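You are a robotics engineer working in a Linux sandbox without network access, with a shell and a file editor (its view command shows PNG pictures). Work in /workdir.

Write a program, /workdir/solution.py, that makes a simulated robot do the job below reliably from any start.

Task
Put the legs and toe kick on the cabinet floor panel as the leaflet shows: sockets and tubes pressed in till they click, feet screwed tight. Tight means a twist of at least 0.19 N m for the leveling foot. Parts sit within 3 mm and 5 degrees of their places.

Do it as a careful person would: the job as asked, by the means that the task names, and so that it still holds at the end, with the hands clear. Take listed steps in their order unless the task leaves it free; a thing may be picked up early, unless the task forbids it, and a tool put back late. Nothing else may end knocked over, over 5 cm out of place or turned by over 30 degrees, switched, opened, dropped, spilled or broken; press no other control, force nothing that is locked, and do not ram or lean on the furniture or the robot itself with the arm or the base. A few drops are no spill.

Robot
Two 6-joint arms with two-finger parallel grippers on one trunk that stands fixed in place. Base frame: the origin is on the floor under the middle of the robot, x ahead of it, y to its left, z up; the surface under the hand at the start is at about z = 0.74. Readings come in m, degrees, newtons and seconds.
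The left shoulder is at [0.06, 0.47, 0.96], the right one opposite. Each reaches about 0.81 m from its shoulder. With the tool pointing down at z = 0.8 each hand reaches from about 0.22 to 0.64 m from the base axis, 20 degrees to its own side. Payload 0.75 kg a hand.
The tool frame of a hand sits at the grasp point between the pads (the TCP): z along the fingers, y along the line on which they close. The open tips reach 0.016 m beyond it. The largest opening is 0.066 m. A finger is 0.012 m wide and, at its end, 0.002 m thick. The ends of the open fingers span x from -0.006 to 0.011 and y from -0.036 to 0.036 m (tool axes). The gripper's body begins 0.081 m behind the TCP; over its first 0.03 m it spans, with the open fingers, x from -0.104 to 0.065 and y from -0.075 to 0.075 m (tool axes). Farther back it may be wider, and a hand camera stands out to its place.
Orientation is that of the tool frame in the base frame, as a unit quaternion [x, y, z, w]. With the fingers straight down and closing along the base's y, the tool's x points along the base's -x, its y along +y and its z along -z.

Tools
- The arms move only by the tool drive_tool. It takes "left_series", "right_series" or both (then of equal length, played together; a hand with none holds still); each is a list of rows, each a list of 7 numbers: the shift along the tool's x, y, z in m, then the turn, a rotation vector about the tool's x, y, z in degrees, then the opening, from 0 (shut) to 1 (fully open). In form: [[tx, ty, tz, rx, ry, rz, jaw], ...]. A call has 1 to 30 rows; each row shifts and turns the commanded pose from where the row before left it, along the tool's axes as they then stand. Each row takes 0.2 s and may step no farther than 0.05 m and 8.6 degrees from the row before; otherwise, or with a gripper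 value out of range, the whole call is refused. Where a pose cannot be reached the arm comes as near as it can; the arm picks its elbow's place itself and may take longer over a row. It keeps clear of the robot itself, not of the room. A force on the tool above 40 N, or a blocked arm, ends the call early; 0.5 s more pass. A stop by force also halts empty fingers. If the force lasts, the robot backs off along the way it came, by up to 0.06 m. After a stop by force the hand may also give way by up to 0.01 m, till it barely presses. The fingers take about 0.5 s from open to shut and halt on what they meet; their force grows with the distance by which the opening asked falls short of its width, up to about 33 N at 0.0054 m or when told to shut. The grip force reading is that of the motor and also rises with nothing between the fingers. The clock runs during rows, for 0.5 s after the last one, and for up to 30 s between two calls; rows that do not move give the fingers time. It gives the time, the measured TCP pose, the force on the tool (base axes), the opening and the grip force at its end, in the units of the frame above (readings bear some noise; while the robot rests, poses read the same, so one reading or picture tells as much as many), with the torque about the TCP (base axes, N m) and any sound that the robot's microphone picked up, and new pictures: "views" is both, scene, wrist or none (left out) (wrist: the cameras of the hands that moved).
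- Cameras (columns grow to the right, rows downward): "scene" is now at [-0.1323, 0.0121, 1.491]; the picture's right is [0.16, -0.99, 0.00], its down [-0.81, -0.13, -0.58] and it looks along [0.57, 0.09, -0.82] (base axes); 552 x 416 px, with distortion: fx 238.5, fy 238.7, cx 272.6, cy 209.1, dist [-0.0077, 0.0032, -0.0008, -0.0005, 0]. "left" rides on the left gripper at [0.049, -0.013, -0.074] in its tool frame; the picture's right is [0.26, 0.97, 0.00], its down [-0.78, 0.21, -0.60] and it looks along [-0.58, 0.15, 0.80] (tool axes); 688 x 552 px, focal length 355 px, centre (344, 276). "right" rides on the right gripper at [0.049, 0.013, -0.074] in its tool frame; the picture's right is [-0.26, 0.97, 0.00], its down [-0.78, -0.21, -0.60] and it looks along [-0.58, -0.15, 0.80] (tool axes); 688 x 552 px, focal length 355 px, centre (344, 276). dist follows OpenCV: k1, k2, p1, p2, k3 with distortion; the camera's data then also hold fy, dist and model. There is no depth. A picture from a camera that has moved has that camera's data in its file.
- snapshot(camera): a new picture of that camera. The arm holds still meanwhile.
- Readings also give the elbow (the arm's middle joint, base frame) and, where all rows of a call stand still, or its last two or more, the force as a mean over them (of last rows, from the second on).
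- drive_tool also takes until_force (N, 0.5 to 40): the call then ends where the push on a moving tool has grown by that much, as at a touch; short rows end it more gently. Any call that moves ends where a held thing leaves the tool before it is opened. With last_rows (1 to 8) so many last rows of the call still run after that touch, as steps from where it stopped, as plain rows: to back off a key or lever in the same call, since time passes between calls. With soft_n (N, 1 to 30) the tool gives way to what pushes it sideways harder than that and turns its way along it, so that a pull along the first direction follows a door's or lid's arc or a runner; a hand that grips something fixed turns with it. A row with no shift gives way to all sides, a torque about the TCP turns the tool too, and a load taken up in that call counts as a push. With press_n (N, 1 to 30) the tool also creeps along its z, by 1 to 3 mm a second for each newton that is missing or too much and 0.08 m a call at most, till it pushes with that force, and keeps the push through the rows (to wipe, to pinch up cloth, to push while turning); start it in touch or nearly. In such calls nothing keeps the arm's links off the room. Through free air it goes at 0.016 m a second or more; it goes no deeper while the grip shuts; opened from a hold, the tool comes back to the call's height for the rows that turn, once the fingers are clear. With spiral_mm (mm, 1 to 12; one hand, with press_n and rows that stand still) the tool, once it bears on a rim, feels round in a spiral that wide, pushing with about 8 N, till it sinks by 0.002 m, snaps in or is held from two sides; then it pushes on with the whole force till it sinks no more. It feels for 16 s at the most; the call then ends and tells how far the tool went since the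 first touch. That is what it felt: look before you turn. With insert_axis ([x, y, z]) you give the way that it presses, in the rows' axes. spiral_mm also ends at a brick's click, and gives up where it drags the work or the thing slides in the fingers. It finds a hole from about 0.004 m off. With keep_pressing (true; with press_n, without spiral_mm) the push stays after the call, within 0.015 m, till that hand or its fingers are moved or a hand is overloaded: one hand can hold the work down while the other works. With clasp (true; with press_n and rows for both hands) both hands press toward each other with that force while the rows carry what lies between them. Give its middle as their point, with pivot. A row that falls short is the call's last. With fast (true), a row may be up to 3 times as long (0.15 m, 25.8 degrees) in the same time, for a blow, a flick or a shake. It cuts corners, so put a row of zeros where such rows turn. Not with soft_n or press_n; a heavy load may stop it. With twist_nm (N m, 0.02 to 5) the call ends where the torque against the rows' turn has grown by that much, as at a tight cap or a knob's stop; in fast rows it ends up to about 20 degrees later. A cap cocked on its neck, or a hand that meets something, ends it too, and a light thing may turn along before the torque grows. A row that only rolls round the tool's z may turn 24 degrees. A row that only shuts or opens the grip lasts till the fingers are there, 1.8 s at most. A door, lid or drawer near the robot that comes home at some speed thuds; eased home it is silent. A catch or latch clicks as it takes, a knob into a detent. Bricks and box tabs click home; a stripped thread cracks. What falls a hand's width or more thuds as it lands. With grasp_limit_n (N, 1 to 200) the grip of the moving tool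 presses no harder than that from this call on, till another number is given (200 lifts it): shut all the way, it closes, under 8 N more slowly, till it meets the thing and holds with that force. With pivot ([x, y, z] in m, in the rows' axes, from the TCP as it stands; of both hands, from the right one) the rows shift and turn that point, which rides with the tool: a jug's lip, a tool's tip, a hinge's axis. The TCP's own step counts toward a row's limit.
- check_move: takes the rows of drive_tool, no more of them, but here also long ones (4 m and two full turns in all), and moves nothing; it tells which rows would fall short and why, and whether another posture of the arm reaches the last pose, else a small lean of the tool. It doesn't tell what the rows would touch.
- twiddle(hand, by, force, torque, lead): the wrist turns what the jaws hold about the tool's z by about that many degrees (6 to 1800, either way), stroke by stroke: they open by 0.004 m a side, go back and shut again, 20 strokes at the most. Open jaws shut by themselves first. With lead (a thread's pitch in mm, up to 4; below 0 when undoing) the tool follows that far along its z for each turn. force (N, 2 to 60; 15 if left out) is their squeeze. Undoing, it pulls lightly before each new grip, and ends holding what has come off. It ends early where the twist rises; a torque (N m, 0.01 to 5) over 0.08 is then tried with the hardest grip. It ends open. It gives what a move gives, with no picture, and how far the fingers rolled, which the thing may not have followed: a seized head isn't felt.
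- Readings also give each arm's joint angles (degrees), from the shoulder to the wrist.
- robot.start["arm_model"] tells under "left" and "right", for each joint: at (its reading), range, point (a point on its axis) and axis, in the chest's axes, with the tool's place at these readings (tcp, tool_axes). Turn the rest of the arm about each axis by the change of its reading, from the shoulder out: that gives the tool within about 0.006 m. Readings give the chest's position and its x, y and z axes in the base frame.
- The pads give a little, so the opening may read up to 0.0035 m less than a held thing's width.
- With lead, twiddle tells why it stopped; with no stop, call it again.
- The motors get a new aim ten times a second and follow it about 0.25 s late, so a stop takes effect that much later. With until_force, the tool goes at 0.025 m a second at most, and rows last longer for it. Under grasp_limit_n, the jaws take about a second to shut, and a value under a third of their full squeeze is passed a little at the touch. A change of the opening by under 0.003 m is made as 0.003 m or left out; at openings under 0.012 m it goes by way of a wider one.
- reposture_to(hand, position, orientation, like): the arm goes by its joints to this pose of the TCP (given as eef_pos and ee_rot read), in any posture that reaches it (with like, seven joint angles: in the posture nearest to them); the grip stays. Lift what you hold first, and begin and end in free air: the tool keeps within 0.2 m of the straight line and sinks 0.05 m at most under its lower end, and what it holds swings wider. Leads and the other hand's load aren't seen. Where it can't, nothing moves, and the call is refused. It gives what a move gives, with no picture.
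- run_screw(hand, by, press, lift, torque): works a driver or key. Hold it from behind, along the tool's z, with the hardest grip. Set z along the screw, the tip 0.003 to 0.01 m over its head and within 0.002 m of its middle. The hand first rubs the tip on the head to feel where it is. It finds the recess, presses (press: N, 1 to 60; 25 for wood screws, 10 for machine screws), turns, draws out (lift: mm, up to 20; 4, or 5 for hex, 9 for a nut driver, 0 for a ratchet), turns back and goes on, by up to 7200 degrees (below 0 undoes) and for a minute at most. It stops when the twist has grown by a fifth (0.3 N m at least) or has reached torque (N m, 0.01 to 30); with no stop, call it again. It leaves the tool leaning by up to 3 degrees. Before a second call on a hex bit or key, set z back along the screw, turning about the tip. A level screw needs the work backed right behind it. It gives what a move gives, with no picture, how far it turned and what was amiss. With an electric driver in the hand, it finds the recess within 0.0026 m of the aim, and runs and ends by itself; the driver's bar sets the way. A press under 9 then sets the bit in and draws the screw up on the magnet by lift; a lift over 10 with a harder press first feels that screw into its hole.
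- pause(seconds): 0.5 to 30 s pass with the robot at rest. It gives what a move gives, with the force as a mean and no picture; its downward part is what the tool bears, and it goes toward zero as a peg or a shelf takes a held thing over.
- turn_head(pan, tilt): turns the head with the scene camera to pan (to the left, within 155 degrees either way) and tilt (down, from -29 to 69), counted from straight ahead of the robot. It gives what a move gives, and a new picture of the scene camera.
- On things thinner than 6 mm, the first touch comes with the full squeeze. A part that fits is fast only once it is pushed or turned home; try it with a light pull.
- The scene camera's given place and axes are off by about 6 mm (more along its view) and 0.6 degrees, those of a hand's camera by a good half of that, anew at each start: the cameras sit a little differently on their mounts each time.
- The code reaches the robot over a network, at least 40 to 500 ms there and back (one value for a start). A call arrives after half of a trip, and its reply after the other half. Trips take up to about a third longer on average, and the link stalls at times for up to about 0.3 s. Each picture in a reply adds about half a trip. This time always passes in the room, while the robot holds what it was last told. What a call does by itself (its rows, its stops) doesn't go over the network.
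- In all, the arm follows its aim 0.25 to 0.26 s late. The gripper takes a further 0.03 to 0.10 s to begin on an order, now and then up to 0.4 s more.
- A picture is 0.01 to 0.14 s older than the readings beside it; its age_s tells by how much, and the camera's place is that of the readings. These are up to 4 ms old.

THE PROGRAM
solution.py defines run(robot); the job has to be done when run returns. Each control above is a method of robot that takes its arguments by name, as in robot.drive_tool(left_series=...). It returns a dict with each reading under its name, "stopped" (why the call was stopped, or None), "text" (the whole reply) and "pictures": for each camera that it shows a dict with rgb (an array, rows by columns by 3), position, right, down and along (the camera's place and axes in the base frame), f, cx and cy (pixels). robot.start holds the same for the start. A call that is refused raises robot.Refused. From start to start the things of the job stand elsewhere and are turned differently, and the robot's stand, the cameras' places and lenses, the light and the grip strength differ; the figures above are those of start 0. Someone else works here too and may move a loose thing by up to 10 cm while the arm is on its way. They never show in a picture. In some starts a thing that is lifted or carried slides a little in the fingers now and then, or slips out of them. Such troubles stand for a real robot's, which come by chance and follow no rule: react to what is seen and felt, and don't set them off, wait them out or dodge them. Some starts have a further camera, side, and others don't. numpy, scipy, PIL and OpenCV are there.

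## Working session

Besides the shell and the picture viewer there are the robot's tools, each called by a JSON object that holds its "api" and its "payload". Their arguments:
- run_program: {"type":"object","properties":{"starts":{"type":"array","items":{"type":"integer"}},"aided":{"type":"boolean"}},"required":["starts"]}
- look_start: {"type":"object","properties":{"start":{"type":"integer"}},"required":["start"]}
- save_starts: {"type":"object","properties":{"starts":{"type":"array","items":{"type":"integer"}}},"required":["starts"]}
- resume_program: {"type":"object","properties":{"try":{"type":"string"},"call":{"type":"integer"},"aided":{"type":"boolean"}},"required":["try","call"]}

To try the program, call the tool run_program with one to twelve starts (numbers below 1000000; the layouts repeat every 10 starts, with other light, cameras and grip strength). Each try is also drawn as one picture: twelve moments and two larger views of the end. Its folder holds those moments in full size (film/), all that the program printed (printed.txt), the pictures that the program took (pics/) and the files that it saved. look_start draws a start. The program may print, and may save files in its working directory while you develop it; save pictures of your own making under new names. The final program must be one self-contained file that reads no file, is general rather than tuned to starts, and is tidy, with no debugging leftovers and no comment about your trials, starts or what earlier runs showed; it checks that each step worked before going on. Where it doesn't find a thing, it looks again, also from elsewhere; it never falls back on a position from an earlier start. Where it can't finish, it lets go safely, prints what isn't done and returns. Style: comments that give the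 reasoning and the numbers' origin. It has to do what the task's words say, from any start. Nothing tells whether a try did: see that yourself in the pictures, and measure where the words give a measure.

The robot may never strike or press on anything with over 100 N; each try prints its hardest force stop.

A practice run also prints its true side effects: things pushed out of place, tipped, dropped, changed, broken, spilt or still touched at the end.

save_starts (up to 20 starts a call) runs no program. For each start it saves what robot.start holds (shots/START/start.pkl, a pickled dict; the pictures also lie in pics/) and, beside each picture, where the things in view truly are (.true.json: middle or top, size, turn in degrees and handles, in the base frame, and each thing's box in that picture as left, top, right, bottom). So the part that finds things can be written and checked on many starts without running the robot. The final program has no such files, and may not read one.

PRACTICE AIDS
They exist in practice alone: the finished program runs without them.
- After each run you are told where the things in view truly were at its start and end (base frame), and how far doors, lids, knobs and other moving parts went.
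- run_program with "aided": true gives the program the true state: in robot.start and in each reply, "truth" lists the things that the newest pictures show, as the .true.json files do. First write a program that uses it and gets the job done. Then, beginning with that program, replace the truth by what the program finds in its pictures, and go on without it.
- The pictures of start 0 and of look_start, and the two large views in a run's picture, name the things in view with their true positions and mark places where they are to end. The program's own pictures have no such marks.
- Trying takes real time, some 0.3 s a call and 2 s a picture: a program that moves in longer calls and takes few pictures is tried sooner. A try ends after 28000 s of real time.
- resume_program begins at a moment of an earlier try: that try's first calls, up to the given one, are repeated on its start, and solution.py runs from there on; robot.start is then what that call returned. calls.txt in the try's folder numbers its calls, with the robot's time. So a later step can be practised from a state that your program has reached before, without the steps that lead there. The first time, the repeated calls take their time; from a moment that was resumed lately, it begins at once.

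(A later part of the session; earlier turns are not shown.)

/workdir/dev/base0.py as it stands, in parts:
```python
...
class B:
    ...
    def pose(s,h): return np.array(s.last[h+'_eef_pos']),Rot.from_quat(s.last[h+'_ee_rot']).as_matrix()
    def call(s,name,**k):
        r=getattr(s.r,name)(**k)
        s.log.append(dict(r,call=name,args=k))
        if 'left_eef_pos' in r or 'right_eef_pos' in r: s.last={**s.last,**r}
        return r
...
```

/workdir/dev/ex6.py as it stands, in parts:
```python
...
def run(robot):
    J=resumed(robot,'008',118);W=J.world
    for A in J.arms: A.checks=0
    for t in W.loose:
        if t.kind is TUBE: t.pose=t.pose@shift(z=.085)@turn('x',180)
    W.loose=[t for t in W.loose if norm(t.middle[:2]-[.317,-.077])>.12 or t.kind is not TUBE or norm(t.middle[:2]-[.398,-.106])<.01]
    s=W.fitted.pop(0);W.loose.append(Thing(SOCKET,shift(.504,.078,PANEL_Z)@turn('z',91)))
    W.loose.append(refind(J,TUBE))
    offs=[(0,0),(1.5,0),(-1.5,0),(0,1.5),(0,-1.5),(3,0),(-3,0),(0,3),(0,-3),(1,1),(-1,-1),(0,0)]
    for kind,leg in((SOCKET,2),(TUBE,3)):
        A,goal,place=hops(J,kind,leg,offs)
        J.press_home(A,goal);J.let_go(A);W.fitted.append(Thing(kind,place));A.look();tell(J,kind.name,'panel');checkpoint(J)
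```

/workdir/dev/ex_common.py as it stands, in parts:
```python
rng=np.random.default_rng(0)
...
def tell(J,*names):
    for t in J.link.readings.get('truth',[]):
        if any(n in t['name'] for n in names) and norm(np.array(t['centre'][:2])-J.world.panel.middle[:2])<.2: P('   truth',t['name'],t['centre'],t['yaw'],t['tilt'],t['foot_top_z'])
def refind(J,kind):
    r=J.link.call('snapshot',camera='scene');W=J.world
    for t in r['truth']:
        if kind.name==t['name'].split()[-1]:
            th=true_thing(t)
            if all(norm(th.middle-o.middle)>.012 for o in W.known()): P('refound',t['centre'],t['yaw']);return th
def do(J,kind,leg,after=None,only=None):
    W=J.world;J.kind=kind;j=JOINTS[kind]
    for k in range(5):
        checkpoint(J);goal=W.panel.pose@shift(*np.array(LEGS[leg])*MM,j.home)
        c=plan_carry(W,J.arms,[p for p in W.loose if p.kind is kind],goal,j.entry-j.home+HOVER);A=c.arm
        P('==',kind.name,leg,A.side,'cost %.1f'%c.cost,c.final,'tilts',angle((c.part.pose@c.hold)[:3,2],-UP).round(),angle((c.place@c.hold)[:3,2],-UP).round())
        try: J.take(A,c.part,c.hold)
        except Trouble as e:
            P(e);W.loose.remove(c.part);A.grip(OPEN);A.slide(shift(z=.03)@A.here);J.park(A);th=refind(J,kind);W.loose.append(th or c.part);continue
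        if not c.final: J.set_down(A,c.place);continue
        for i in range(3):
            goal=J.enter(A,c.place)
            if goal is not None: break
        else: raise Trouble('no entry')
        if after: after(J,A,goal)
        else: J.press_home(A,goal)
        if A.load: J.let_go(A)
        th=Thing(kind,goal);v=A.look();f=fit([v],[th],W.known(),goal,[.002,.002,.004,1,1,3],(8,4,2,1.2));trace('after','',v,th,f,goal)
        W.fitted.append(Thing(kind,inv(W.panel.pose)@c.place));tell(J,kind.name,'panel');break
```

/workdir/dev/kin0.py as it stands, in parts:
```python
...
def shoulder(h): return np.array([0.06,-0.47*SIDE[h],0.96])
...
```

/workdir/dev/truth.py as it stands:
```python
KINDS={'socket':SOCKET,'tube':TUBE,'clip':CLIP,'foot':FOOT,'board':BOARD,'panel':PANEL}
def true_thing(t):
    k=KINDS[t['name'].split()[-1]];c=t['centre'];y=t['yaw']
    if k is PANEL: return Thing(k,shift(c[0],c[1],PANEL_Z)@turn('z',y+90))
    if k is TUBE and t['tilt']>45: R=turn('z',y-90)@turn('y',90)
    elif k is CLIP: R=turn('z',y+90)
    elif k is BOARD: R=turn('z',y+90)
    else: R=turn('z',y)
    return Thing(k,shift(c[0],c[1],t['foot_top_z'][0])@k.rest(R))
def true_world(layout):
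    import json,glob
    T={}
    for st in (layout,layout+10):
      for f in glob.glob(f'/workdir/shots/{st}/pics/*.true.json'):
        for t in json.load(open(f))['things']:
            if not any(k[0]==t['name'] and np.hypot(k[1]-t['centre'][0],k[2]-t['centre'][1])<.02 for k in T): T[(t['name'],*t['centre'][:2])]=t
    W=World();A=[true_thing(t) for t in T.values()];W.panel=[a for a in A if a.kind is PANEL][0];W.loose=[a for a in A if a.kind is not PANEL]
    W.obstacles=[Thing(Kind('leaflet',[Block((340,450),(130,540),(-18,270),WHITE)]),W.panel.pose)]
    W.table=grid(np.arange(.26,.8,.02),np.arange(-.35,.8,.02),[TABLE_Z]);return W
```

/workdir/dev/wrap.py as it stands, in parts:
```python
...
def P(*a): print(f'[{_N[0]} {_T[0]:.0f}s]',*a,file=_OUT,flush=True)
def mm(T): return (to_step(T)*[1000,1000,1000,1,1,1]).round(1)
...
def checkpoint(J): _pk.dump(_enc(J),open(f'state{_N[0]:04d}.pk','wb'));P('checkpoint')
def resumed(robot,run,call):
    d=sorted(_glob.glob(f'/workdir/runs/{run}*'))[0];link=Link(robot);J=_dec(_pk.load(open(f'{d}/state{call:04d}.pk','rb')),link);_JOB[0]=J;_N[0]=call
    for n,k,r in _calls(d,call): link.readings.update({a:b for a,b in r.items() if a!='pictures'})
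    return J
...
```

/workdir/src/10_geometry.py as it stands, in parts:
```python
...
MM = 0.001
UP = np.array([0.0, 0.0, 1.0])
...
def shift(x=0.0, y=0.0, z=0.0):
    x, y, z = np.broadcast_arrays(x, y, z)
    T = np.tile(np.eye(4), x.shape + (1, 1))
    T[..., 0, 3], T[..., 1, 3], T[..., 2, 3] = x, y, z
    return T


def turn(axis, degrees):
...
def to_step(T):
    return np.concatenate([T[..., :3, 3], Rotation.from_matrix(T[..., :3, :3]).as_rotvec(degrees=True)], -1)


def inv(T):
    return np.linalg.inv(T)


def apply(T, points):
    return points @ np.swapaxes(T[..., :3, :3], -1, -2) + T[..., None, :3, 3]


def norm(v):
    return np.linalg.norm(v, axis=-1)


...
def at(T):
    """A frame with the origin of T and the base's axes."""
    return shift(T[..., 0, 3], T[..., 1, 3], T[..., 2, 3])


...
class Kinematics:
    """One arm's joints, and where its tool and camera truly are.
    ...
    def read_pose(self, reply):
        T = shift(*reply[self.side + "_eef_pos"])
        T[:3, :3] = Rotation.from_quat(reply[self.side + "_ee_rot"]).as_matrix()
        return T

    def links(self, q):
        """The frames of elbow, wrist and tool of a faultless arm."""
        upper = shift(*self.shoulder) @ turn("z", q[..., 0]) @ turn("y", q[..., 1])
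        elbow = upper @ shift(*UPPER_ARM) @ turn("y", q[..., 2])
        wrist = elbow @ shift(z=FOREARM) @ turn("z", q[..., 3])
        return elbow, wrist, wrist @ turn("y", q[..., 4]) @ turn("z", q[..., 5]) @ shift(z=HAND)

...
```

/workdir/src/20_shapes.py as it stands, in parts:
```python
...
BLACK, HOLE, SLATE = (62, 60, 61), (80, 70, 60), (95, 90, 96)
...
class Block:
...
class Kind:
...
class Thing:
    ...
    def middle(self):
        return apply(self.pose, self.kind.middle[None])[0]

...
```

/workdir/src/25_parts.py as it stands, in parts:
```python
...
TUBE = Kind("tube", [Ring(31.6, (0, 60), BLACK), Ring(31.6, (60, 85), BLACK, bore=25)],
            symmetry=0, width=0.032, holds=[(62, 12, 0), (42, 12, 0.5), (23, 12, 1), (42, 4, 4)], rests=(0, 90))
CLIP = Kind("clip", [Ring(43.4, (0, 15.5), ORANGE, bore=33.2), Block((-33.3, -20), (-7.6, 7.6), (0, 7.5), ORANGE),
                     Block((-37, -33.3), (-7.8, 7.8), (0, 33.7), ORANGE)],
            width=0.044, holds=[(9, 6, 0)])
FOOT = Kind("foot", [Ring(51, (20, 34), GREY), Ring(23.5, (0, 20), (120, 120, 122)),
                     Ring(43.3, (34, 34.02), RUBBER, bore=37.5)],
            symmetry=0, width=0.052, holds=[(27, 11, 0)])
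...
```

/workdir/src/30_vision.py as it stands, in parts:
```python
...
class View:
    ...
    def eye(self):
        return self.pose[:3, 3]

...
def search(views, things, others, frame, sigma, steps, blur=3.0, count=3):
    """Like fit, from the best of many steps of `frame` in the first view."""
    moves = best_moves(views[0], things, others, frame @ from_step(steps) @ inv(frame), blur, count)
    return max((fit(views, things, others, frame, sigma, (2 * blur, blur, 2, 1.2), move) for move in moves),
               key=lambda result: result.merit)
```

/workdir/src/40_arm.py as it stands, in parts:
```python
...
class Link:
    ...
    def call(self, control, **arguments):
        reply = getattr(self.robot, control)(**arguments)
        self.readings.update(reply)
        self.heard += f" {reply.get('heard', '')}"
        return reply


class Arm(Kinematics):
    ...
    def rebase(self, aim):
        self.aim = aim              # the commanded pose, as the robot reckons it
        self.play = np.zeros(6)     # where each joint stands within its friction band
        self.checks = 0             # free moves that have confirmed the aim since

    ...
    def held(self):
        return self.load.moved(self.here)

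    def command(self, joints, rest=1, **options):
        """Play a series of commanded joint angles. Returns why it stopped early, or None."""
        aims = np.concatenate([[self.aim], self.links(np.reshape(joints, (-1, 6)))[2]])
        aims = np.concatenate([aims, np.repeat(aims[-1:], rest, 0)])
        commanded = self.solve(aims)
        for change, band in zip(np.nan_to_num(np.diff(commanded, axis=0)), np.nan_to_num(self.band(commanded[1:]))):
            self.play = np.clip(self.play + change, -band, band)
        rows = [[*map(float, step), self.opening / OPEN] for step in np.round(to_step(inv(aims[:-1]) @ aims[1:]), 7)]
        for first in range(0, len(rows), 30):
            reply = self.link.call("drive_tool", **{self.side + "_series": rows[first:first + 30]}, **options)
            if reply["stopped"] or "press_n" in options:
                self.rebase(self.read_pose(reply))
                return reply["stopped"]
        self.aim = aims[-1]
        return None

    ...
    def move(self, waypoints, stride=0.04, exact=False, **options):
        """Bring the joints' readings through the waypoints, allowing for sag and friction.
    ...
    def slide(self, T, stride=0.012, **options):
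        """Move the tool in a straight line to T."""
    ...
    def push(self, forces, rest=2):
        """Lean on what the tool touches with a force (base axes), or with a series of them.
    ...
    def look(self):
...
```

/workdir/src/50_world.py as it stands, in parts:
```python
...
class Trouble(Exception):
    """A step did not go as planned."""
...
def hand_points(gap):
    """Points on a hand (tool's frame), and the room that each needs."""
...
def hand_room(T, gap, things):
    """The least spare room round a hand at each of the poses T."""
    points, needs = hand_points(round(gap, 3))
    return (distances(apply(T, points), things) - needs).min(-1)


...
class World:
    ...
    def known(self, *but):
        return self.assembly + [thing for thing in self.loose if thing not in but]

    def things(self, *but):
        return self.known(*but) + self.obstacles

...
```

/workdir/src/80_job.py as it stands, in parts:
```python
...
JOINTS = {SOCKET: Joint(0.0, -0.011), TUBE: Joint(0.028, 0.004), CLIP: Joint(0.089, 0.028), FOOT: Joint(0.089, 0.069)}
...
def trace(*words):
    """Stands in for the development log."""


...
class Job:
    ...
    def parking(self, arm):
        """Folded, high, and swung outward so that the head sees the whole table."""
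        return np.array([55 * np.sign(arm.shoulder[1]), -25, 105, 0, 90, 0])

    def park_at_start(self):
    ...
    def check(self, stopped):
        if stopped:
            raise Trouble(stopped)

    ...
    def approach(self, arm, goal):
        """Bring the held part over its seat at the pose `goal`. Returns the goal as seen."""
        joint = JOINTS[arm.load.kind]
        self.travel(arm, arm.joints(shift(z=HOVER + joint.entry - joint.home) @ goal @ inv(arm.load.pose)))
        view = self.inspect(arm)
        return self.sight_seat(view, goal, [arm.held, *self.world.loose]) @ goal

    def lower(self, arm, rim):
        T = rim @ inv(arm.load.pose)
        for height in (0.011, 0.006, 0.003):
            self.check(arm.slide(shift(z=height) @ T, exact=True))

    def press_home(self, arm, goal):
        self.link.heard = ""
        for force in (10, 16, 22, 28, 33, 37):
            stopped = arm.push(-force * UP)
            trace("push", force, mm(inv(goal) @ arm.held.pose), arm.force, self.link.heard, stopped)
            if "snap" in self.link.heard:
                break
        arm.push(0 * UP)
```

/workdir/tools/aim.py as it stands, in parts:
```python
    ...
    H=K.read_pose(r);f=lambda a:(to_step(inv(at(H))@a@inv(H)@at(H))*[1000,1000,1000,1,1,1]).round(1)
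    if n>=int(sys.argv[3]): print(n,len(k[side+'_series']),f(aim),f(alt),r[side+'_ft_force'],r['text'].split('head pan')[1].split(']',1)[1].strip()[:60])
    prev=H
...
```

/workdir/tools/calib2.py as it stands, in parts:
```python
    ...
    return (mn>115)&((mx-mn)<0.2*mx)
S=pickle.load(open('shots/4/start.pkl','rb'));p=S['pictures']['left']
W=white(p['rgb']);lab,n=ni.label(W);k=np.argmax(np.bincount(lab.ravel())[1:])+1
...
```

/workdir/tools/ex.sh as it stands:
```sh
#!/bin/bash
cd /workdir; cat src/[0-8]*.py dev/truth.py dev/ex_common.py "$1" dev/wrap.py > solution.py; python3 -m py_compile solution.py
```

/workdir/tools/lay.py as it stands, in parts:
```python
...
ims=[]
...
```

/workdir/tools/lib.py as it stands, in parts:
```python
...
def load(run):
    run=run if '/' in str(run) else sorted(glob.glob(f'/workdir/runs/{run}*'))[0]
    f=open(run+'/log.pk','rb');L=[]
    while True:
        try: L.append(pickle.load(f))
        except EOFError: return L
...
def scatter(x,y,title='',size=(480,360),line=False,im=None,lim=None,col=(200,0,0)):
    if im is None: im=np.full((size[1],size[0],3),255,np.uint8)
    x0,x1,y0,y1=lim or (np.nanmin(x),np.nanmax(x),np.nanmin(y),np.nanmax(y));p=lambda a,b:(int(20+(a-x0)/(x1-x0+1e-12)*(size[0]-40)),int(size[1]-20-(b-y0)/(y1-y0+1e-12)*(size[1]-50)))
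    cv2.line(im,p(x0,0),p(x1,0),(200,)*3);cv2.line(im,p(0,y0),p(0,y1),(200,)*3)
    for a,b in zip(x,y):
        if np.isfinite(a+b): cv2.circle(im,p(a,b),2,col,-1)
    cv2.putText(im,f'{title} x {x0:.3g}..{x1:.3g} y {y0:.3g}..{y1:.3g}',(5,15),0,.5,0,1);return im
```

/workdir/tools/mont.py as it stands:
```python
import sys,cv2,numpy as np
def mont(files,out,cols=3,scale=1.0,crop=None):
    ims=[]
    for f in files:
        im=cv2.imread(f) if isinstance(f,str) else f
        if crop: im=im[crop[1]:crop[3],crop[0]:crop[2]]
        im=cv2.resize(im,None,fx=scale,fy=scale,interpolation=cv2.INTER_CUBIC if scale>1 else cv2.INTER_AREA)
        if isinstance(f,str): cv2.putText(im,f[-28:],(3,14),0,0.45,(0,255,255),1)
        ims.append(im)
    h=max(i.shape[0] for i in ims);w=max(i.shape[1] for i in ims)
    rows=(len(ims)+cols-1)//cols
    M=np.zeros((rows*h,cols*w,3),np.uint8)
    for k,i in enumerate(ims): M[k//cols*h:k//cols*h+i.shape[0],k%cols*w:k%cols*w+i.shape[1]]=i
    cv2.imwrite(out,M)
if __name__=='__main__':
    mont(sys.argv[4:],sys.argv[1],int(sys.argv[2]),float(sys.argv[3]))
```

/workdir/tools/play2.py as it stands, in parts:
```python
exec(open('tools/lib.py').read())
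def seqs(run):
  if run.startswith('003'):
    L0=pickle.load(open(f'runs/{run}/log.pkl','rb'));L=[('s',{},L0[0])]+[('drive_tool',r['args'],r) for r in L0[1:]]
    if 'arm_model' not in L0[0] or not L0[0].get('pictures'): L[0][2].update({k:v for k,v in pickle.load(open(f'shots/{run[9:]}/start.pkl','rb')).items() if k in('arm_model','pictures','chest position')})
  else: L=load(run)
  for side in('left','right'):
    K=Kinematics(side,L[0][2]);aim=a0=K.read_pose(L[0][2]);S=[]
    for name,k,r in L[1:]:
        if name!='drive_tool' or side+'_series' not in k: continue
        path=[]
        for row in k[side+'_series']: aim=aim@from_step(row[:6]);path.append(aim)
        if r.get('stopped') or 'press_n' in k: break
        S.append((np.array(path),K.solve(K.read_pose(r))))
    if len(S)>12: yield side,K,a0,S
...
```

View /workdir/runs/010_start4/film.png

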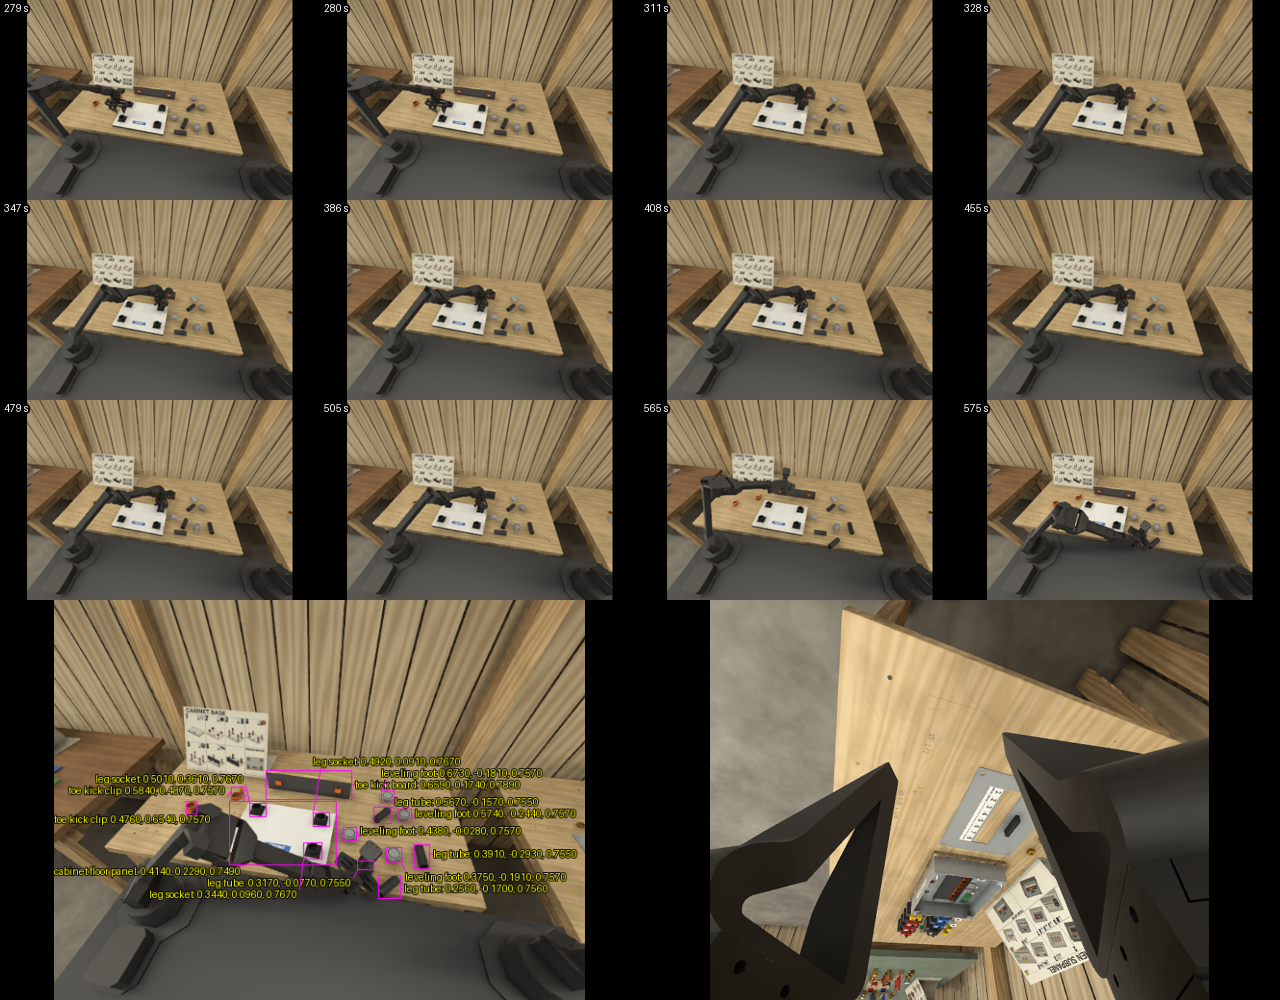

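```bash
cd /workdir; python3 - <<'E'
exec(open('tools/lib.py').read())
L=load('010')
for n,(name,k,r) in enumerate(L):
    if r['N']>=249 and 'time' in r: 
        print(r['N'],name,[(a,len(b)) for a,b in k.items() if 'series' in a],r['time'],r['left_joint angles'],r['left_eef_pos'],r['stopped'],'|',r['text'].split('head pan')[1][20:500].replace('\n',' '))
    if r['N']==250: print(r.keys(),r['text'])
print(pickle.load(open('shots/4/start.pkl','rb'))['arm_model']['left']['range'])
E
```

```text
249 drive_tool [('left_series', 15)] 569.0 [79.5, 42.9, 0.0, 86.4, -76.3, 32.2, 100.6] [0.2699, -0.0962, 0.8232] None | stops so far: 1, the hardest at 42 N
dict_keys(['stopped', 'text', 'taken', 'truth', 'pictures', 'N']) taken
251 drive_tool [('left_series', 13)] 570.7 [79.5, 42.9, 0.0, 86.4, -76.5, 32.1, 100.8] [0.2698, -0.0969, 0.823] None | stops so far: 1, the hardest at 42 N
252 drive_tool [('left_series', 13)] 571.9 [79.5, 42.9, 0.0, 86.4, -76.5, 32.1, 100.8] [0.2698, -0.0969, 0.8229] None | stops so far: 1, the hardest at 42 N
253 drive_tool [('left_series', 13)] 573.2 [79.5, 43.1, 0.0, 86.3, -76.4, 32.1, 100.8] [0.2698, -0.0969, 0.8221] None | stops so far: 1, the hardest at 42 N
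254 drive_tool [('left_series', 2)] 574.6 [79.5, 43.2, 0.0, 86.2, -76.3, 32.2, 100.8] [0.2699, -0.0968, 0.8214] None | stops so far: 1, the hardest at 42 N
[[-175.0, 175.0], [-104.0, 70.0], [0.0, 0.0], [2.0, 178.0], [-175.0, 175.0], [-105.0, 126.0], [-175.0, 175.0]]
```

```bash
cd /workdir; python3 - <<'E'
exec(open('tools/lib.py').read())
L=load('010')
for n,(name,k,r) in enumerate(L):
    if r['N']==252: print(np.array(k['left_series']),r['text'],r.keys())
E
sed -n 247,256p runs/010_start4/calls.txt
```

```text
[[-0.0001 -0.0005  0.0001  0.051  -0.0284 -0.0094  0.7273]
 [ 0.0054 -0.0058  0.0051  0.5209  0.0725  0.1625  0.7273]
 [ 0.0055 -0.0056  0.005   0.5211  0.0725  0.1627  0.7273]
 [ 0.0057 -0.0055  0.005   0.5213  0.0724  0.1629  0.7273]
 [ 0.0006 -0.0003  0.0004  0.0215  0.0214  0.0201  0.7273]
 [ 0.0052 -0.0056  0.0051  0.5262  0.0559  0.1626  0.7273]
 [ 0.0053 -0.0054  0.0051  0.528   0.0536  0.1629  0.7273]
 [ 0.0055 -0.0053  0.005   0.5298  0.0513  0.1632  0.7273]
 [ 0.0006 -0.0003  0.0004  0.021   0.0201  0.0197  0.7273]
 [ 0.005  -0.0054  0.0052  0.5304  0.0349  0.162   0.7273]
 [ 0.0051 -0.0052  0.005   0.5352  0.0307  0.1627  0.7273]
 [ 0.0053 -0.0051  0.0049  0.5398  0.0264  0.1634  0.7273]
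 [ 0.     -0.      0.      0.     -0.     -0.      0.7273]] time: 571.9
left_eef_pos: [0.2698, -0.0969, 0.8229]
left_ee_rot: [0.313, 0.848, -0.129, 0.409]
left_ft_force: [0.3, 3.8, 1.9]
left_wrist_torque: [0.04, 0.03, -0.03]
left_finger_gap: 0.048
left_grasp_force: 0.1
left_joint angles: [79.5, 42.9, 0.0, 86.4, -76.5, 32.1, 100.8]
left_elbow: [0.1051, 0.2261, 1.139]
left hand out of reach, approached as far as the arm can: row 2 (row 2: the arm would meet the robot's body; short by 0.009 m and 1.0 degrees)
right_eef_pos: [0.2037, -0.6813, 1.1179]
right_ee_rot: [0.462, 0.882, -0.041, 0.079]
right_ft_force: [0.6, 0.1, -0.7]
right_wrist_torque: [-0.04, -0.01, 0.08]
right_finger_gap: 0.0483
right_grasp_force: 0.1
right_joint angles: [-55.8, -25.3, 0.0, 104.2, 0.0, 91.0, -0.5]
right_elbow: [0.0179, -0.4091, 1.2571]
left joints allow a turn about the tool's z of: [30.0, 0.0]
chest position: [-0.0001, -0.0002, 0.9601]
chest axes: [[1.0, 0.0, 0.0], [0.0, 1.0, 0.0], [0.0, 0.0, 1.0]]
head pan, tilt: [9.3, 45.5]
stops so far: 1, the hardest at 42 N dict_keys(['stopped', 'text', 'time', 'left_eef_pos', 'left_ee_rot', 'left_ft_force', 'left_wrist_torque', 'left_finger_gap', 'left_grasp_force', 'left_joint angles', 'left_elbow', 'left hand out of reach, approached as far as the arm can', 'right_eef_pos', 'right_ee_rot', 'right_ft_force', 'right_wrist_torque', 'right_finger_gap', 'right_grasp_force', 'right_joint angles', 'right_elbow', "left joints allow a turn about the tool's z of", 'chest position', 'chest axes', 'head pan, tilt', 'stops so far', 'truth', 'pictures', 'N'])
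247 558.5 s drive_tool
248 565.4 s drive_tool
249 569.0 s drive_tool
250 569.3 s snapshot
251 570.7 s drive_tool
252 571.9 s drive_tool
253 573.2 s drive_tool
254 574.6 s drive_tool
```

```bash
cd /workdir; cat > dev/ex7.py <<'E'
def run(robot):
    J=Job(robot);J.park_at_start();R=[]
    for A in J.arms:
        s=np.sign(A.shoulder[1]);q0=np.array([-35*s,5,95,0,80,0]);A.move([q0]);n=0
        while n<110:
            q=np.array([-s*rng.uniform(55,100),rng.uniform(-10,66),rng.uniform(25,125),rng.uniform(-110,110),rng.uniform(14,120),rng.uniform(-170,170)])
            e,w,T=A.links(q)
            if not(.76<T[2,3]<1.05 and T[0,3]>.15 and T[2,2]<-.2 and norm(w[:2,3])<.3): continue
            n+=1;P_=np.concatenate([[A.aim],A.links(np.linspace(q0,q,16)[1:])[2]])
            rows=[[*map(float,x),1.] for x in to_step(inv(P_[:-1])@P_[1:])]
            try: r=robot.check_move(**{A.side+'_series':rows});R.append((A.side,q0,q,r['text']))
            except robot.Refused as ex: P(ex)
        A.move([J.parking(A)])
    _pk.dump(R,open('body.pk','wb'))
E
tools/ex.sh dev/ex7.py
```

```text
(no output)
```

{"api": "run_program", "payload": {"starts": [4], "aided": true}}

```text
start 4: the program ran to its end; ended at 90 s after 226 calls; force stops 0; side effects: none; picture: runs/011_start4/film.png
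truly, at the start (base frame, m): cabinet floor panel middle [0.419, 0.224, 0.749], turned -91.0 degrees; toe kick clip middle [0.584, 0.487, 0.757], turned 70.0 degrees; toe kick clip middle [0.476, 0.654, 0.757], turned -71.0 degrees; toe kick board middle [0.659, 0.174, 0.789], turned 88.0 degrees; leg socket middle [0.294, 0.499, 0.759], turned 173.0 degrees; leg tube middle [0.317, -0.077, 0.755], turned 1.0 degrees; leveling foot middle [0.438, -0.028, 0.757], turned 90.0 degrees; leg socket middle [0.385, 0.468, 0.759], turned 170.0 degrees; leg tube middle [0.567, -0.157, 0.755], turned 52.0 degrees; leveling foot middle [0.375, -0.191, 0.757], turned -173.0 degrees; leg socket middle [0.492, 0.5, 0.759], turned 173.0 degrees; leg tube middle [0.398, -0.106, 0.755], turned 71.0 degrees; leveling foot middle [0.574, -0.244, 0.757], turned -3.0 degrees; leg socket middle [0.367, 0.686, 0.759], turned 164.0 degrees; leg tube middle [0.391, -0.293, 0.755], turned -84.0 degrees; leveling foot middle [0.673, -0.181, 0.757], turned 78.0 degrees
truly, at the end (base frame, m): cabinet floor panel middle [0.419, 0.224, 0.749], turned -91.0 degrees; toe kick clip middle [0.584, 0.487, 0.757], turned 70.0 degrees; toe kick clip middle [0.476, 0.654, 0.757], turned -71.0 degrees; toe kick board middle [0.659, 0.174, 0.789], turned 88.0 degrees; leg socket middle [0.294, 0.499, 0.759], turned 173.0 degrees; leg tube middle [0.317, -0.077, 0.755], turned 1.0 degrees; leveling foot middle [0.438, -0.028, 0.757], turned 90.0 degrees; leg socket middle [0.385, 0.468, 0.759], turned 170.0 degrees; leg tube middle [0.567, -0.157, 0.755], turned 52.0 degrees; leveling foot middle [0.375, -0.191, 0.757], turned -173.0 degrees; leg socket middle [0.492, 0.5, 0.759], turned 173.0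 degrees; leg tube middle [0.398, -0.106, 0.755], turned 71.0 degrees; leveling foot middle [0.574, -0.244, 0.757], turned -3.0 degrees; leg socket middle [0.367, 0.686, 0.759], turned 164.0 degrees; leg tube middle [0.391, -0.293, 0.755], turned -84.0 degrees; leveling foot middle [0.673, -0.181, 0.757], turned 78.0 degrees
```

```bash
cd /workdir; python3 - <<'E'
import pickle
R=pickle.load(open('runs/011_start4/body.pk','rb'));print(len(R))
for r in R[:8]: print(r[2].round(),r[3][:400].replace('\n',' | '))
E
```

```text
220
[-70.  23. 122.  14.  41. -88.] left hand would fall short: row 15 (row 15: the arm would meet the robot's body; short by 0.019 m and 2.0 degrees; no clear posture reaches the last pose from here; it does with the tool turned by [-4.0, 30.0, 4.0] degrees about the base axes)
[-73.  59.  29.  71.  58. 112.] every row is in reach
[-79.  -3. 123.  16.  15.  93.] every row is in reach
[-84.  59.  32.  74.  54. -59.] every row is in reach
[-88.  55.  39.  45. 101. 164.] every row is in reach
[ -64.   56.   81.   -3.  109. -141.] left hand would fall short: row 14, 15 (row 14: the arm would meet the robot's body; short by 0.022 m and 11.0 degrees; no clear posture reaches the last pose from here)
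[-85.  48.  36.  27.  58.  39.] every row is in reach
[-80.  19.  87.  20.  50. -67.] every row is in reach
```

```bash
cd /workdir; python3 - <<'E'
exec(open('tools/lib.py').read())
import re
R=pickle.load(open('runs/011_start4/body.pk','rb'));L=load('011');K={s:Kinematics(s,L[0][2]) for s in('left','right')}
im=None;rows=[]
from collections import Counter
print(Counter(re.sub(r'[\d.]+','',r[3].split(': ',2)[-1].split(';')[0]) for r in R))
lim=(-.05,.45,-.3,.3);ims=[None]*3
for s,q0,q,t in R:
    qs=np.linspace(q0,q,16)[1:];m=re.search(r'short: row (\d+)',t);bad=int(m.group(1))-1 if m else None
    for i,b in ([(14,0)] if bad is None else [(bad-1,0),(bad,1)]):
        if b and 'body' not in t: continue
        e,w,T=K[s].links(qs[i]);e,w,T=e[:3,3],w[:3,3],T[:3,3];f=np.linspace(e,w,20);h=np.linspace(w,T,10);sg=1 if s=='left' else -1
        a=np.r_[f,h];p=a[norm(a[:,:2]-[-.0,0]).argmin()];rows.append((b,*p,*w))
        col=(0,0,255) if b else (0,160,0)
        ims[0]=scatter([p[0]],[p[1]*sg],'nearest xy',(600,600),im=ims[0],lim=lim,col=col);ims[1]=scatter([w[0]],[w[1]*sg],'wrist xy',(600,600),im=ims[1],lim=lim,col=col)
        ims[2]=scatter([norm(p[:2])],[p[2]],'r z',(600,600),im=ims[2],lim=(0,.35,.75,1.3),col=col)
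cv2.imwrite('v/a.png',np.hstack(ims))
E
```

```text
Counter({'every row is in reach': 187, "the arm would meet the robot's body": 33})
```

View /workdir/v/a.png

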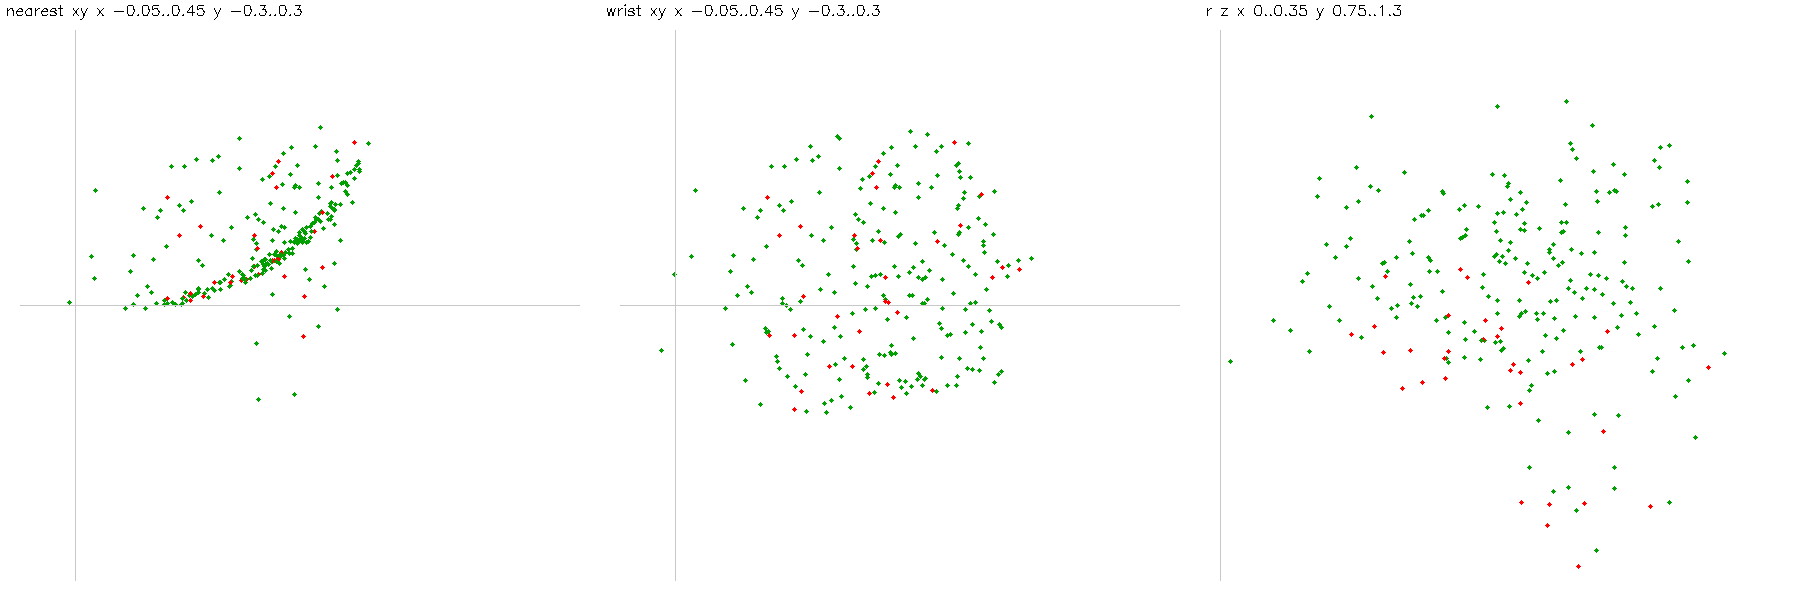

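```bash
cd /workdir; python3 - <<'E'
exec(open('tools/lib.py').read())
import re
R=pickle.load(open('runs/011_start4/body.pk','rb'));L=load('011');K={s:Kinematics(s,L[0][2]) for s in('left','right')}
ims=[None]*2;pts=hand_points(.066)[0]
for s,q0,q,t in R:
    qs=np.linspace(q0,q,16)[1:];m=re.search(r'short: row (\d+)',t);bad=int(m.group(1))-1 if m else None
    for i,b in ([(14,0)] if bad is None else [(bad-1,0),(bad,1)]):
        e,w,T=K[s].links(qs[i]);p=apply(T,pts)
        if b: print(s[0],qs[i].round(),T[:3,3].round(2),w[:3,3].round(2))
        if not b: ims[0]=scatter(p[:,0],p[:,2],'ok hand xz',(800,600),im=ims[0],lim=(-.1,.45,.72,1),col=(0,160,0))
        ims[1]=scatter([T[0,3]],[T[2,3]],'tcp xz',(800,600),im=ims[1],lim=(-.1,.45,.72,1),col=(0,0,255) if b else (0,160,0))
cv2.imwrite('v/a.png',np.hstack(ims))
E
```

```text
l [-70.  23. 122.  14.  41. -88.] [0.2  0.17 0.77] [0.18 0.14 0.97]
l [ -62.   52.   82.   -3.  107. -131.] [0.2  0.19 0.79] [0.29 0.04 0.89]
l [-76.  26. 107.  29.  46. 128.] [0.23 0.07 0.81] [0.16 0.08 1.  ]
l [-79.  55.  43.  -5.  76.  92.] [ 0.16 -0.12  0.85] [ 0.17 -0.1   1.04]
l [ -63.   39.   82.  -11.   83. -143.] [0.21 0.08 0.83] [0.28 0.03 1.01]
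l [-63.  32. 101. -63.  34. -71.] [ 0.2  -0.03  0.83] [0.25 0.09 0.98]
l [-76.  29. 103.  25.  67.   4.] [0.23 0.13 0.82] [0.16 0.06 0.99]
l [-77.  62.  50. -11.  24.  98.] [ 0.21 -0.23  0.8 ] [ 0.19 -0.09  0.94]
l [-85.  27. 110.  32.  84. -99.] [0.19 0.19 0.85] [0.09 0.08 0.98]
l [-74.  46.  92.  29.  97. -91.] [0.24 0.2  0.81] [0.19 0.03 0.9 ]
l [ -73.   60.   36.  -12.   82. -122.] [ 0.19 -0.11  0.84] [ 0.23 -0.09  1.03]
l [-85.  47.  78.  68.  65. -97.] [ 0.28 -0.05  0.85] [ 0.11 -0.03  0.95]
l [-86.  22. 120.  42.  76.  11.] [0.21 0.21 0.85] [0.08 0.12 0.98]
l [-82.  30. 112.  43.  84.  77.] [0.23 0.2  0.85] [0.11 0.09 0.95]
l [ -77.   63.   40.  -24.   28. -103.] [ 0.19 -0.26  0.86] [ 0.19 -0.1   0.98]
l [-80.  52.  63.  73.  56.  66.] [ 0.33 -0.12  0.88] [ 0.16 -0.07  0.97]
r [ 78.  40.  75. -12.  55.   1.] [0.2  0.06 0.83] [0.16 0.03 1.03]
r [ 74.  51.  80. -38. 107.  11.] [ 0.27 -0.16  0.83] [0.2  0.01 0.91]
r [ 69.  34. 123. -45.  75.  91.] [ 0.27 -0.31  0.8 ] [ 0.18 -0.16  0.9 ]
r [ 83.  42.  91. -87.  55.  57.] [0.28 0.05 0.86] [ 0.11 -0.01  0.94]
r [ 73.  25. 103.   4.  41.  84.] [ 0.19 -0.03  0.83] [ 0.18 -0.07  1.02]
r [ 80.  45.  83. -72.  33.  23.] [0.27 0.1  0.81] [0.14 0.01 0.94]
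r [ 59.  35. 106.  48.  36. -97.] [ 0.22 -0.04  0.76] [ 0.27 -0.12  0.94]
r [ 74.  47.  85. -31.  92. 159.] [ 0.26 -0.15  0.8 ] [ 0.19 -0.    0.92]
r [ 87.  44.  79. -56.  59.   7.] [0.23 0.06 0.83] [0.08 0.03 0.97]
r [  71.   25.  118.  -23.   93. -119.] [ 0.2  -0.3   0.86] [ 0.18 -0.13  0.97]
r [ 86.  63.  41. -42.  99. -76.] [0.23 0.04 0.84] [0.11 0.11 0.97]
r [67. 35. 99. -9. 83. 35.] [ 0.22 -0.19  0.81] [ 0.23 -0.07  0.97]
r [ 60.  43.  81.  34.  68. -89.] [ 0.2  -0.01  0.8 ] [ 0.31 -0.04  0.97]
r [ 75.  47.  85. -28. 115.  -7.] [ 0.23 -0.19  0.85] [ 0.19 -0.    0.92]
r [ 57.  24. 121.  -6.  62. -76.] [ 0.21 -0.26  0.78] [ 0.25 -0.18  0.96]
r [ 82.  61.  62. -95.  54. -15.] [0.31 0.15 0.83] [0.14 0.07 0.89]
r [  85.   52.   50.  -25.  102. -155.] [0.19 0.01 0.87] [0.11 0.09 1.03]
```

View /workdir/v/a.png

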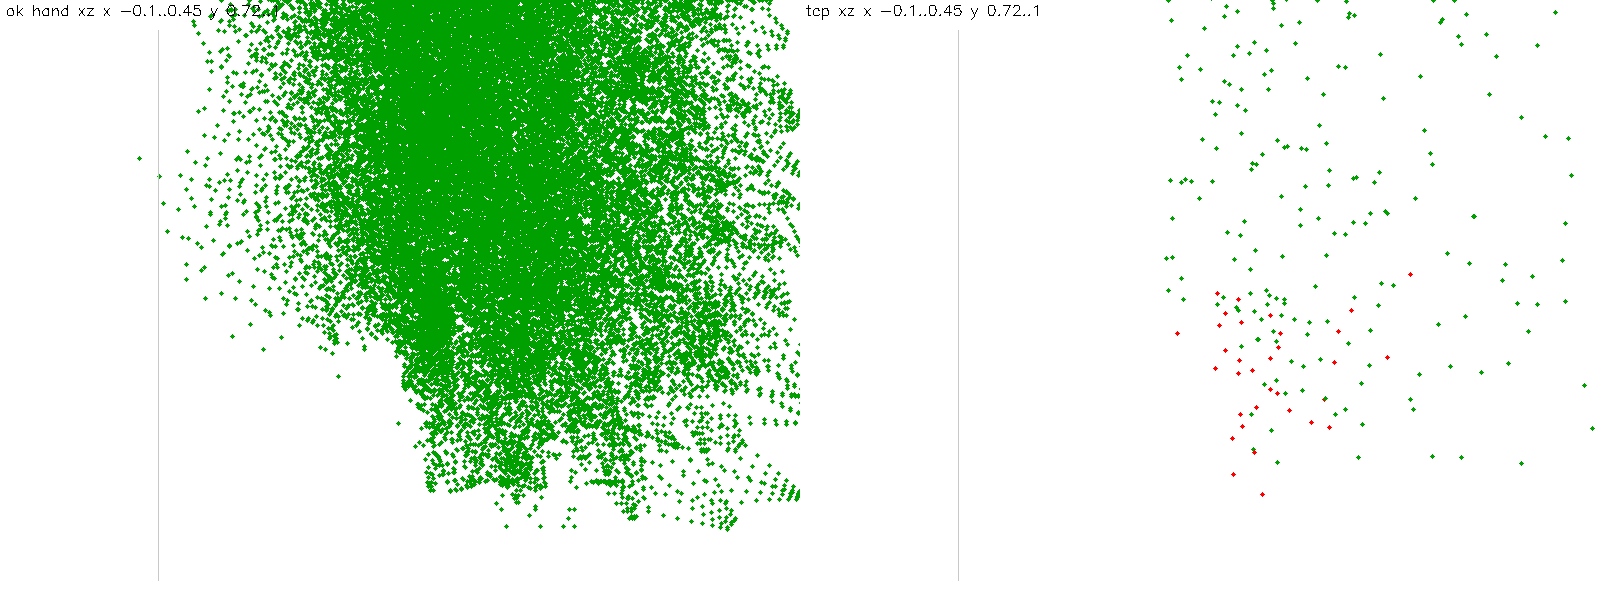

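```bash
cd /workdir; python3 - <<'E'
exec(open('tools/lib.py').read())
import re
R=pickle.load(open('runs/011_start4/body.pk','rb'));L=load('011');K={s:Kinematics(s,L[0][2]) for s in('left','right')}
T=[];B=[]
for s,q0,q,t in R:
    qs=np.linspace(q0,q,16)[1:];m=re.search(r'short: row (\d+)',t);bad=int(m.group(1))-1 if m else None
    for i,b in ([(14,0)] if bad is None else [(bad-1,0),(bad,1)]): T.append(K[s].links(qs[i])[2]);B.append(b)
T=np.array(T);B=np.array(B,bool)
for x in (150,170,190,200,210):
    print(x,[(z,*(lambda r:(int((r[B]>0).sum()),int((r[~B]<0).sum())))(hand_room(T,.05,[Thing(Kind('p',[Block((-300,x),(-800,800),(600,z),BLACK)]),np.eye(4))]))) for z in (800,830,850,870,890)])
E
```

```text
150 [(800, 32, 0), (830, 23, 4), (850, 14, 8), (870, 9, 25), (890, 5, 35)]
170 [(800, 28, 1), (830, 10, 7), (850, 2, 23), (870, 2, 45), (890, 2, 57)]
190 [(800, 19, 1), (830, 1, 19), (850, 0, 42), (870, 0, 59), (890, 0, 73)]
200 [(800, 19, 5), (830, 1, 26), (850, 0, 52), (870, 0, 63), (890, 0, 79)]
210 [(800, 18, 9), (830, 1, 32), (850, 0, 55), (870, 0, 67), (890, 0, 81)]
```

```bash
cd /workdir; python3 - <<'E'
p='src/25_parts.py';s=open(p).read()
s+='''# The robot keeps its hands this far from its own stand (check_move shows it).
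STAND = Thing(Kind("stand", [Block((-300, 185), (-800, 800), (600, 845), BLACK)]), np.eye(4))
''';open(p,'w').write(s)
p='src/50_world.py';s=open(p).read()
s=s.replace("return self.known(*but) + self.obstacles","return self.known(*but) + self.obstacles + [STAND]");open(p,'w').write(s)
p='src/40_arm.py';s=open(p).read()
s=s.replace('''            if reply["stopped"] or "press_n" in options:
                self.rebase(self.read_pose(reply))
                return reply["stopped"]
''','''            stopped = reply["stopped"] or next((reply[key] for key in reply if "out of reach" in key), None)
            if stopped or "press_n" in options:
                self.rebase(self.read_pose(reply))
                return stopped
''');open(p,'w').write(s)
p='src/80_job.py';s=open(p).read()
a=s.index('    def lower(');b=s.index('    def press_home')
s=s[:a]+'''    def lower(self, arm, rim):
        """Set the held part on the pose `rim`, correcting sideways while there is air under it."""
        T = rim @ inv(arm.load.pose)
        for height in (0.011, 0.006, 0.004, 0.003):
            self.check(arm.slide(shift(z=height) @ T, exact=True))
            miss = (arm.held.pose - rim)[:3, 3]
            if height < 0.01 and (norm(miss[:2]) < 0.0008 or miss[2] < 0.001):
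                break
        trace("over", mm(inv(at(rim)) @ at(arm.held.pose)))
        self.check(arm.slide(shift(z=-0.002) @ T, exact=True))

    def wiggle_in(self, arm, rim):
        """Press lightly and stir, so that the chamfers lead the part in. Tells whether it sank."""
        circle = np.radians(np.arange(12) * 60)
        for sideways in (0, 1.8, 3):
            trace("wiggle", sideways, mm(inv(at(rim)) @ at(arm.held.pose)), arm.force)
            if arm.held.pose[2, 3] < rim[2, 3] - 0.004:
                return True
            stir = sideways * np.stack([np.cos(circle), np.sin(circle), 0 * circle], 1)
            self.check(arm.push(np.vstack([0 * UP, *stir[:12 * bool(sideways)], 0 * UP]) - 5 * UP))
        trace("wiggled", mm(inv(at(rim)) @ at(arm.held.pose)), arm.force)
        return arm.held.pose[2, 3] < rim[2, 3] - 0.004

    def enter(self, arm, place):
        """Get the held part started in its seat, posed at `place` on the panel. Returns the seat as seen."""
        joint = JOINTS[arm.load.kind]
        for offset in [(0, 0), (0, 0), (2, 0), (-2, 0), (0, 2), (0, -2)]:
            goal = self.approach(arm, self.world.panel.pose @ place)
            rim = shift(*np.multiply(offset, MM), joint.entry - joint.home) @ goal
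            self.lower(arm, rim)
            if self.wiggle_in(arm, rim):
                return goal
            arm.push(0 * UP, rest=0)
            self.check(arm.slide(shift(z=0.02) @ arm.here, 0.02, rest=0))
        raise Trouble(f"the {arm.load.kind.name} does not go in")

'''+s[b:]
s=s.replace('''            if "snap" in self.link.heard:
                break''','''            if "snap" in self.link.heard or stopped:
                break''')
open(p,'w').write(s)
p='dev/ex_common.py';s=open(p).read()
s=s.replace('''        for i in range(3):
            goal=J.enter(A,c.place)
            if goal is not None: break
        else: raise Trouble('no entry')
''','''        place=inv(W.panel.pose)@c.place;goal=J.enter(A,place)
''').replace("Thing(kind,inv(W.panel.pose)@c.place)","Thing(kind,place)")
s+='''def from8(robot):
    J=resumed(robot,'008',118);W=J.world
    for A in J.arms: A.checks=0
    for t in W.loose:
        if t.kind is TUBE: t.pose=t.pose@shift(z=.085)@turn('x',180)
    W.loose=[t for t in W.loose if norm(t.middle[:2]-[.317,-.077])>.12 or t.kind is not TUBE or norm(t.middle[:2]-[.398,-.106])<.01]
    W.loose.append(refind(J,TUBE));return J
def txt(r): return r['text'].split('head pan')[1][20:700].replace('\\n',' ')
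'''
open(p,'w').write(s)
E
cat > dev/ex8.py <<'E'
def clip(J,A,goal):
    for z in (.02,.006,-.002): P(A.slide(shift(z=z)@at(goal)@inv(at(goal))@shift(*A.held.pose[:2,3],goal[2,3])@inv(at(goal))@goal@inv(A.load.pose),.012),mm(inv(goal)@A.held.pose),A.force)
def foot(J,A,goal):
    A.push(-5*UP);P(mm(inv(goal)@A.held.pose),A.force);checkpoint(J)
    for i in range(3):
        r=J.link.call('twiddle',hand=A.side,by=720,force=15,lead=3.,torque=.25);A.rebase(A.read_pose(r));P(mm(inv(goal)@A.held.pose),A.force,A.gap,r['stopped'],txt(r))
        A.look();tell(J,'foot','panel')
def run(robot):
    J=from8(robot);W=J.world
    do(J,TUBE,3);do(J,TUBE,1);do(J,CLIP,1,clip);do(J,FOOT,3,foot);checkpoint(J)
E
tools/ex.sh dev/ex8.py
```

```text
(no output)
```

{"api": "resume_program", "payload": {"try": "008_start4", "call": 118, "aided": true}}

```text
start 4: the program ran to its end; ended at 749 s after 178 calls; force stops 0; side effects: none; picture: runs/012_start4/film.png
truly, at the start (base frame, m): cabinet floor panel middle [0.419, 0.224, 0.749], turned -91.0 degrees; toe kick clip middle [0.584, 0.487, 0.757], turned 70.0 degrees; toe kick clip middle [0.476, 0.654, 0.757], turned -71.0 degrees; toe kick board middle [0.659, 0.174, 0.789], turned 88.0 degrees; leg socket middle [0.294, 0.499, 0.759], turned 173.0 degrees; leg tube middle [0.317, -0.077, 0.755], turned 1.0 degrees; leveling foot middle [0.438, -0.028, 0.757], turned 90.0 degrees; leg socket middle [0.385, 0.468, 0.759], turned 170.0 degrees; leg tube middle [0.567, -0.157, 0.755], turned 52.0 degrees; leveling foot middle [0.375, -0.191, 0.757], turned -173.0 degrees; leg socket middle [0.492, 0.5, 0.759], turned 173.0 degrees; leg tube middle [0.398, -0.106, 0.755], turned 71.0 degrees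; leveling foot middle [0.574, -0.244, 0.757], turned -3.0 degrees; leg socket middle [0.367, 0.686, 0.759], turned 164.0 degrees; leg tube middle [0.391, -0.293, 0.755], turned -84.0 degrees; leveling foot middle [0.673, -0.181, 0.757], turned 78.0 degrees
truly, at the end (base frame, m): cabinet floor panel middle [0.415, 0.227, 0.749], turned -91.0 degrees; toe kick clip middle [0.584, 0.487, 0.757], turned 70.0 degrees; toe kick clip middle [0.339, 0.36, 0.803], turned -89.0 degrees; toe kick board middle [0.659, 0.174, 0.789], turned 88.0 degrees; leg socket middle [0.351, 0.363, 0.767], turned 179.0 degrees; leg tube middle [0.497, 0.352, 0.81], turned -168.0 degrees; leveling foot middle [0.495, 0.344, 0.859], turned -141.0 degrees; leg socket middle [0.498, 0.358, 0.772], turned 179.0 degrees; leg tube middle [0.567, -0.157, 0.755], turned 52.0 degrees; leveling foot middle [0.375, -0.191, 0.757], turned -173.0 degrees; leg socket middle [0.504, 0.082, 0.777], turned 92.0 degrees; leg tube middle [0.484, -0.152, 0.756], turned 61.0 degrees; leveling foot middle [0.574, -0.244, 0.757], turned -3.0 degrees; leg socket middle [0.347, 0.093, 0.767], turned 89.0 degrees; leg tube middle [0.298, -0.027, 0.755], turned -90.0 degrees; leveling foot middle [0.673, -0.181, 0.757], turned 78.0 degrees
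```

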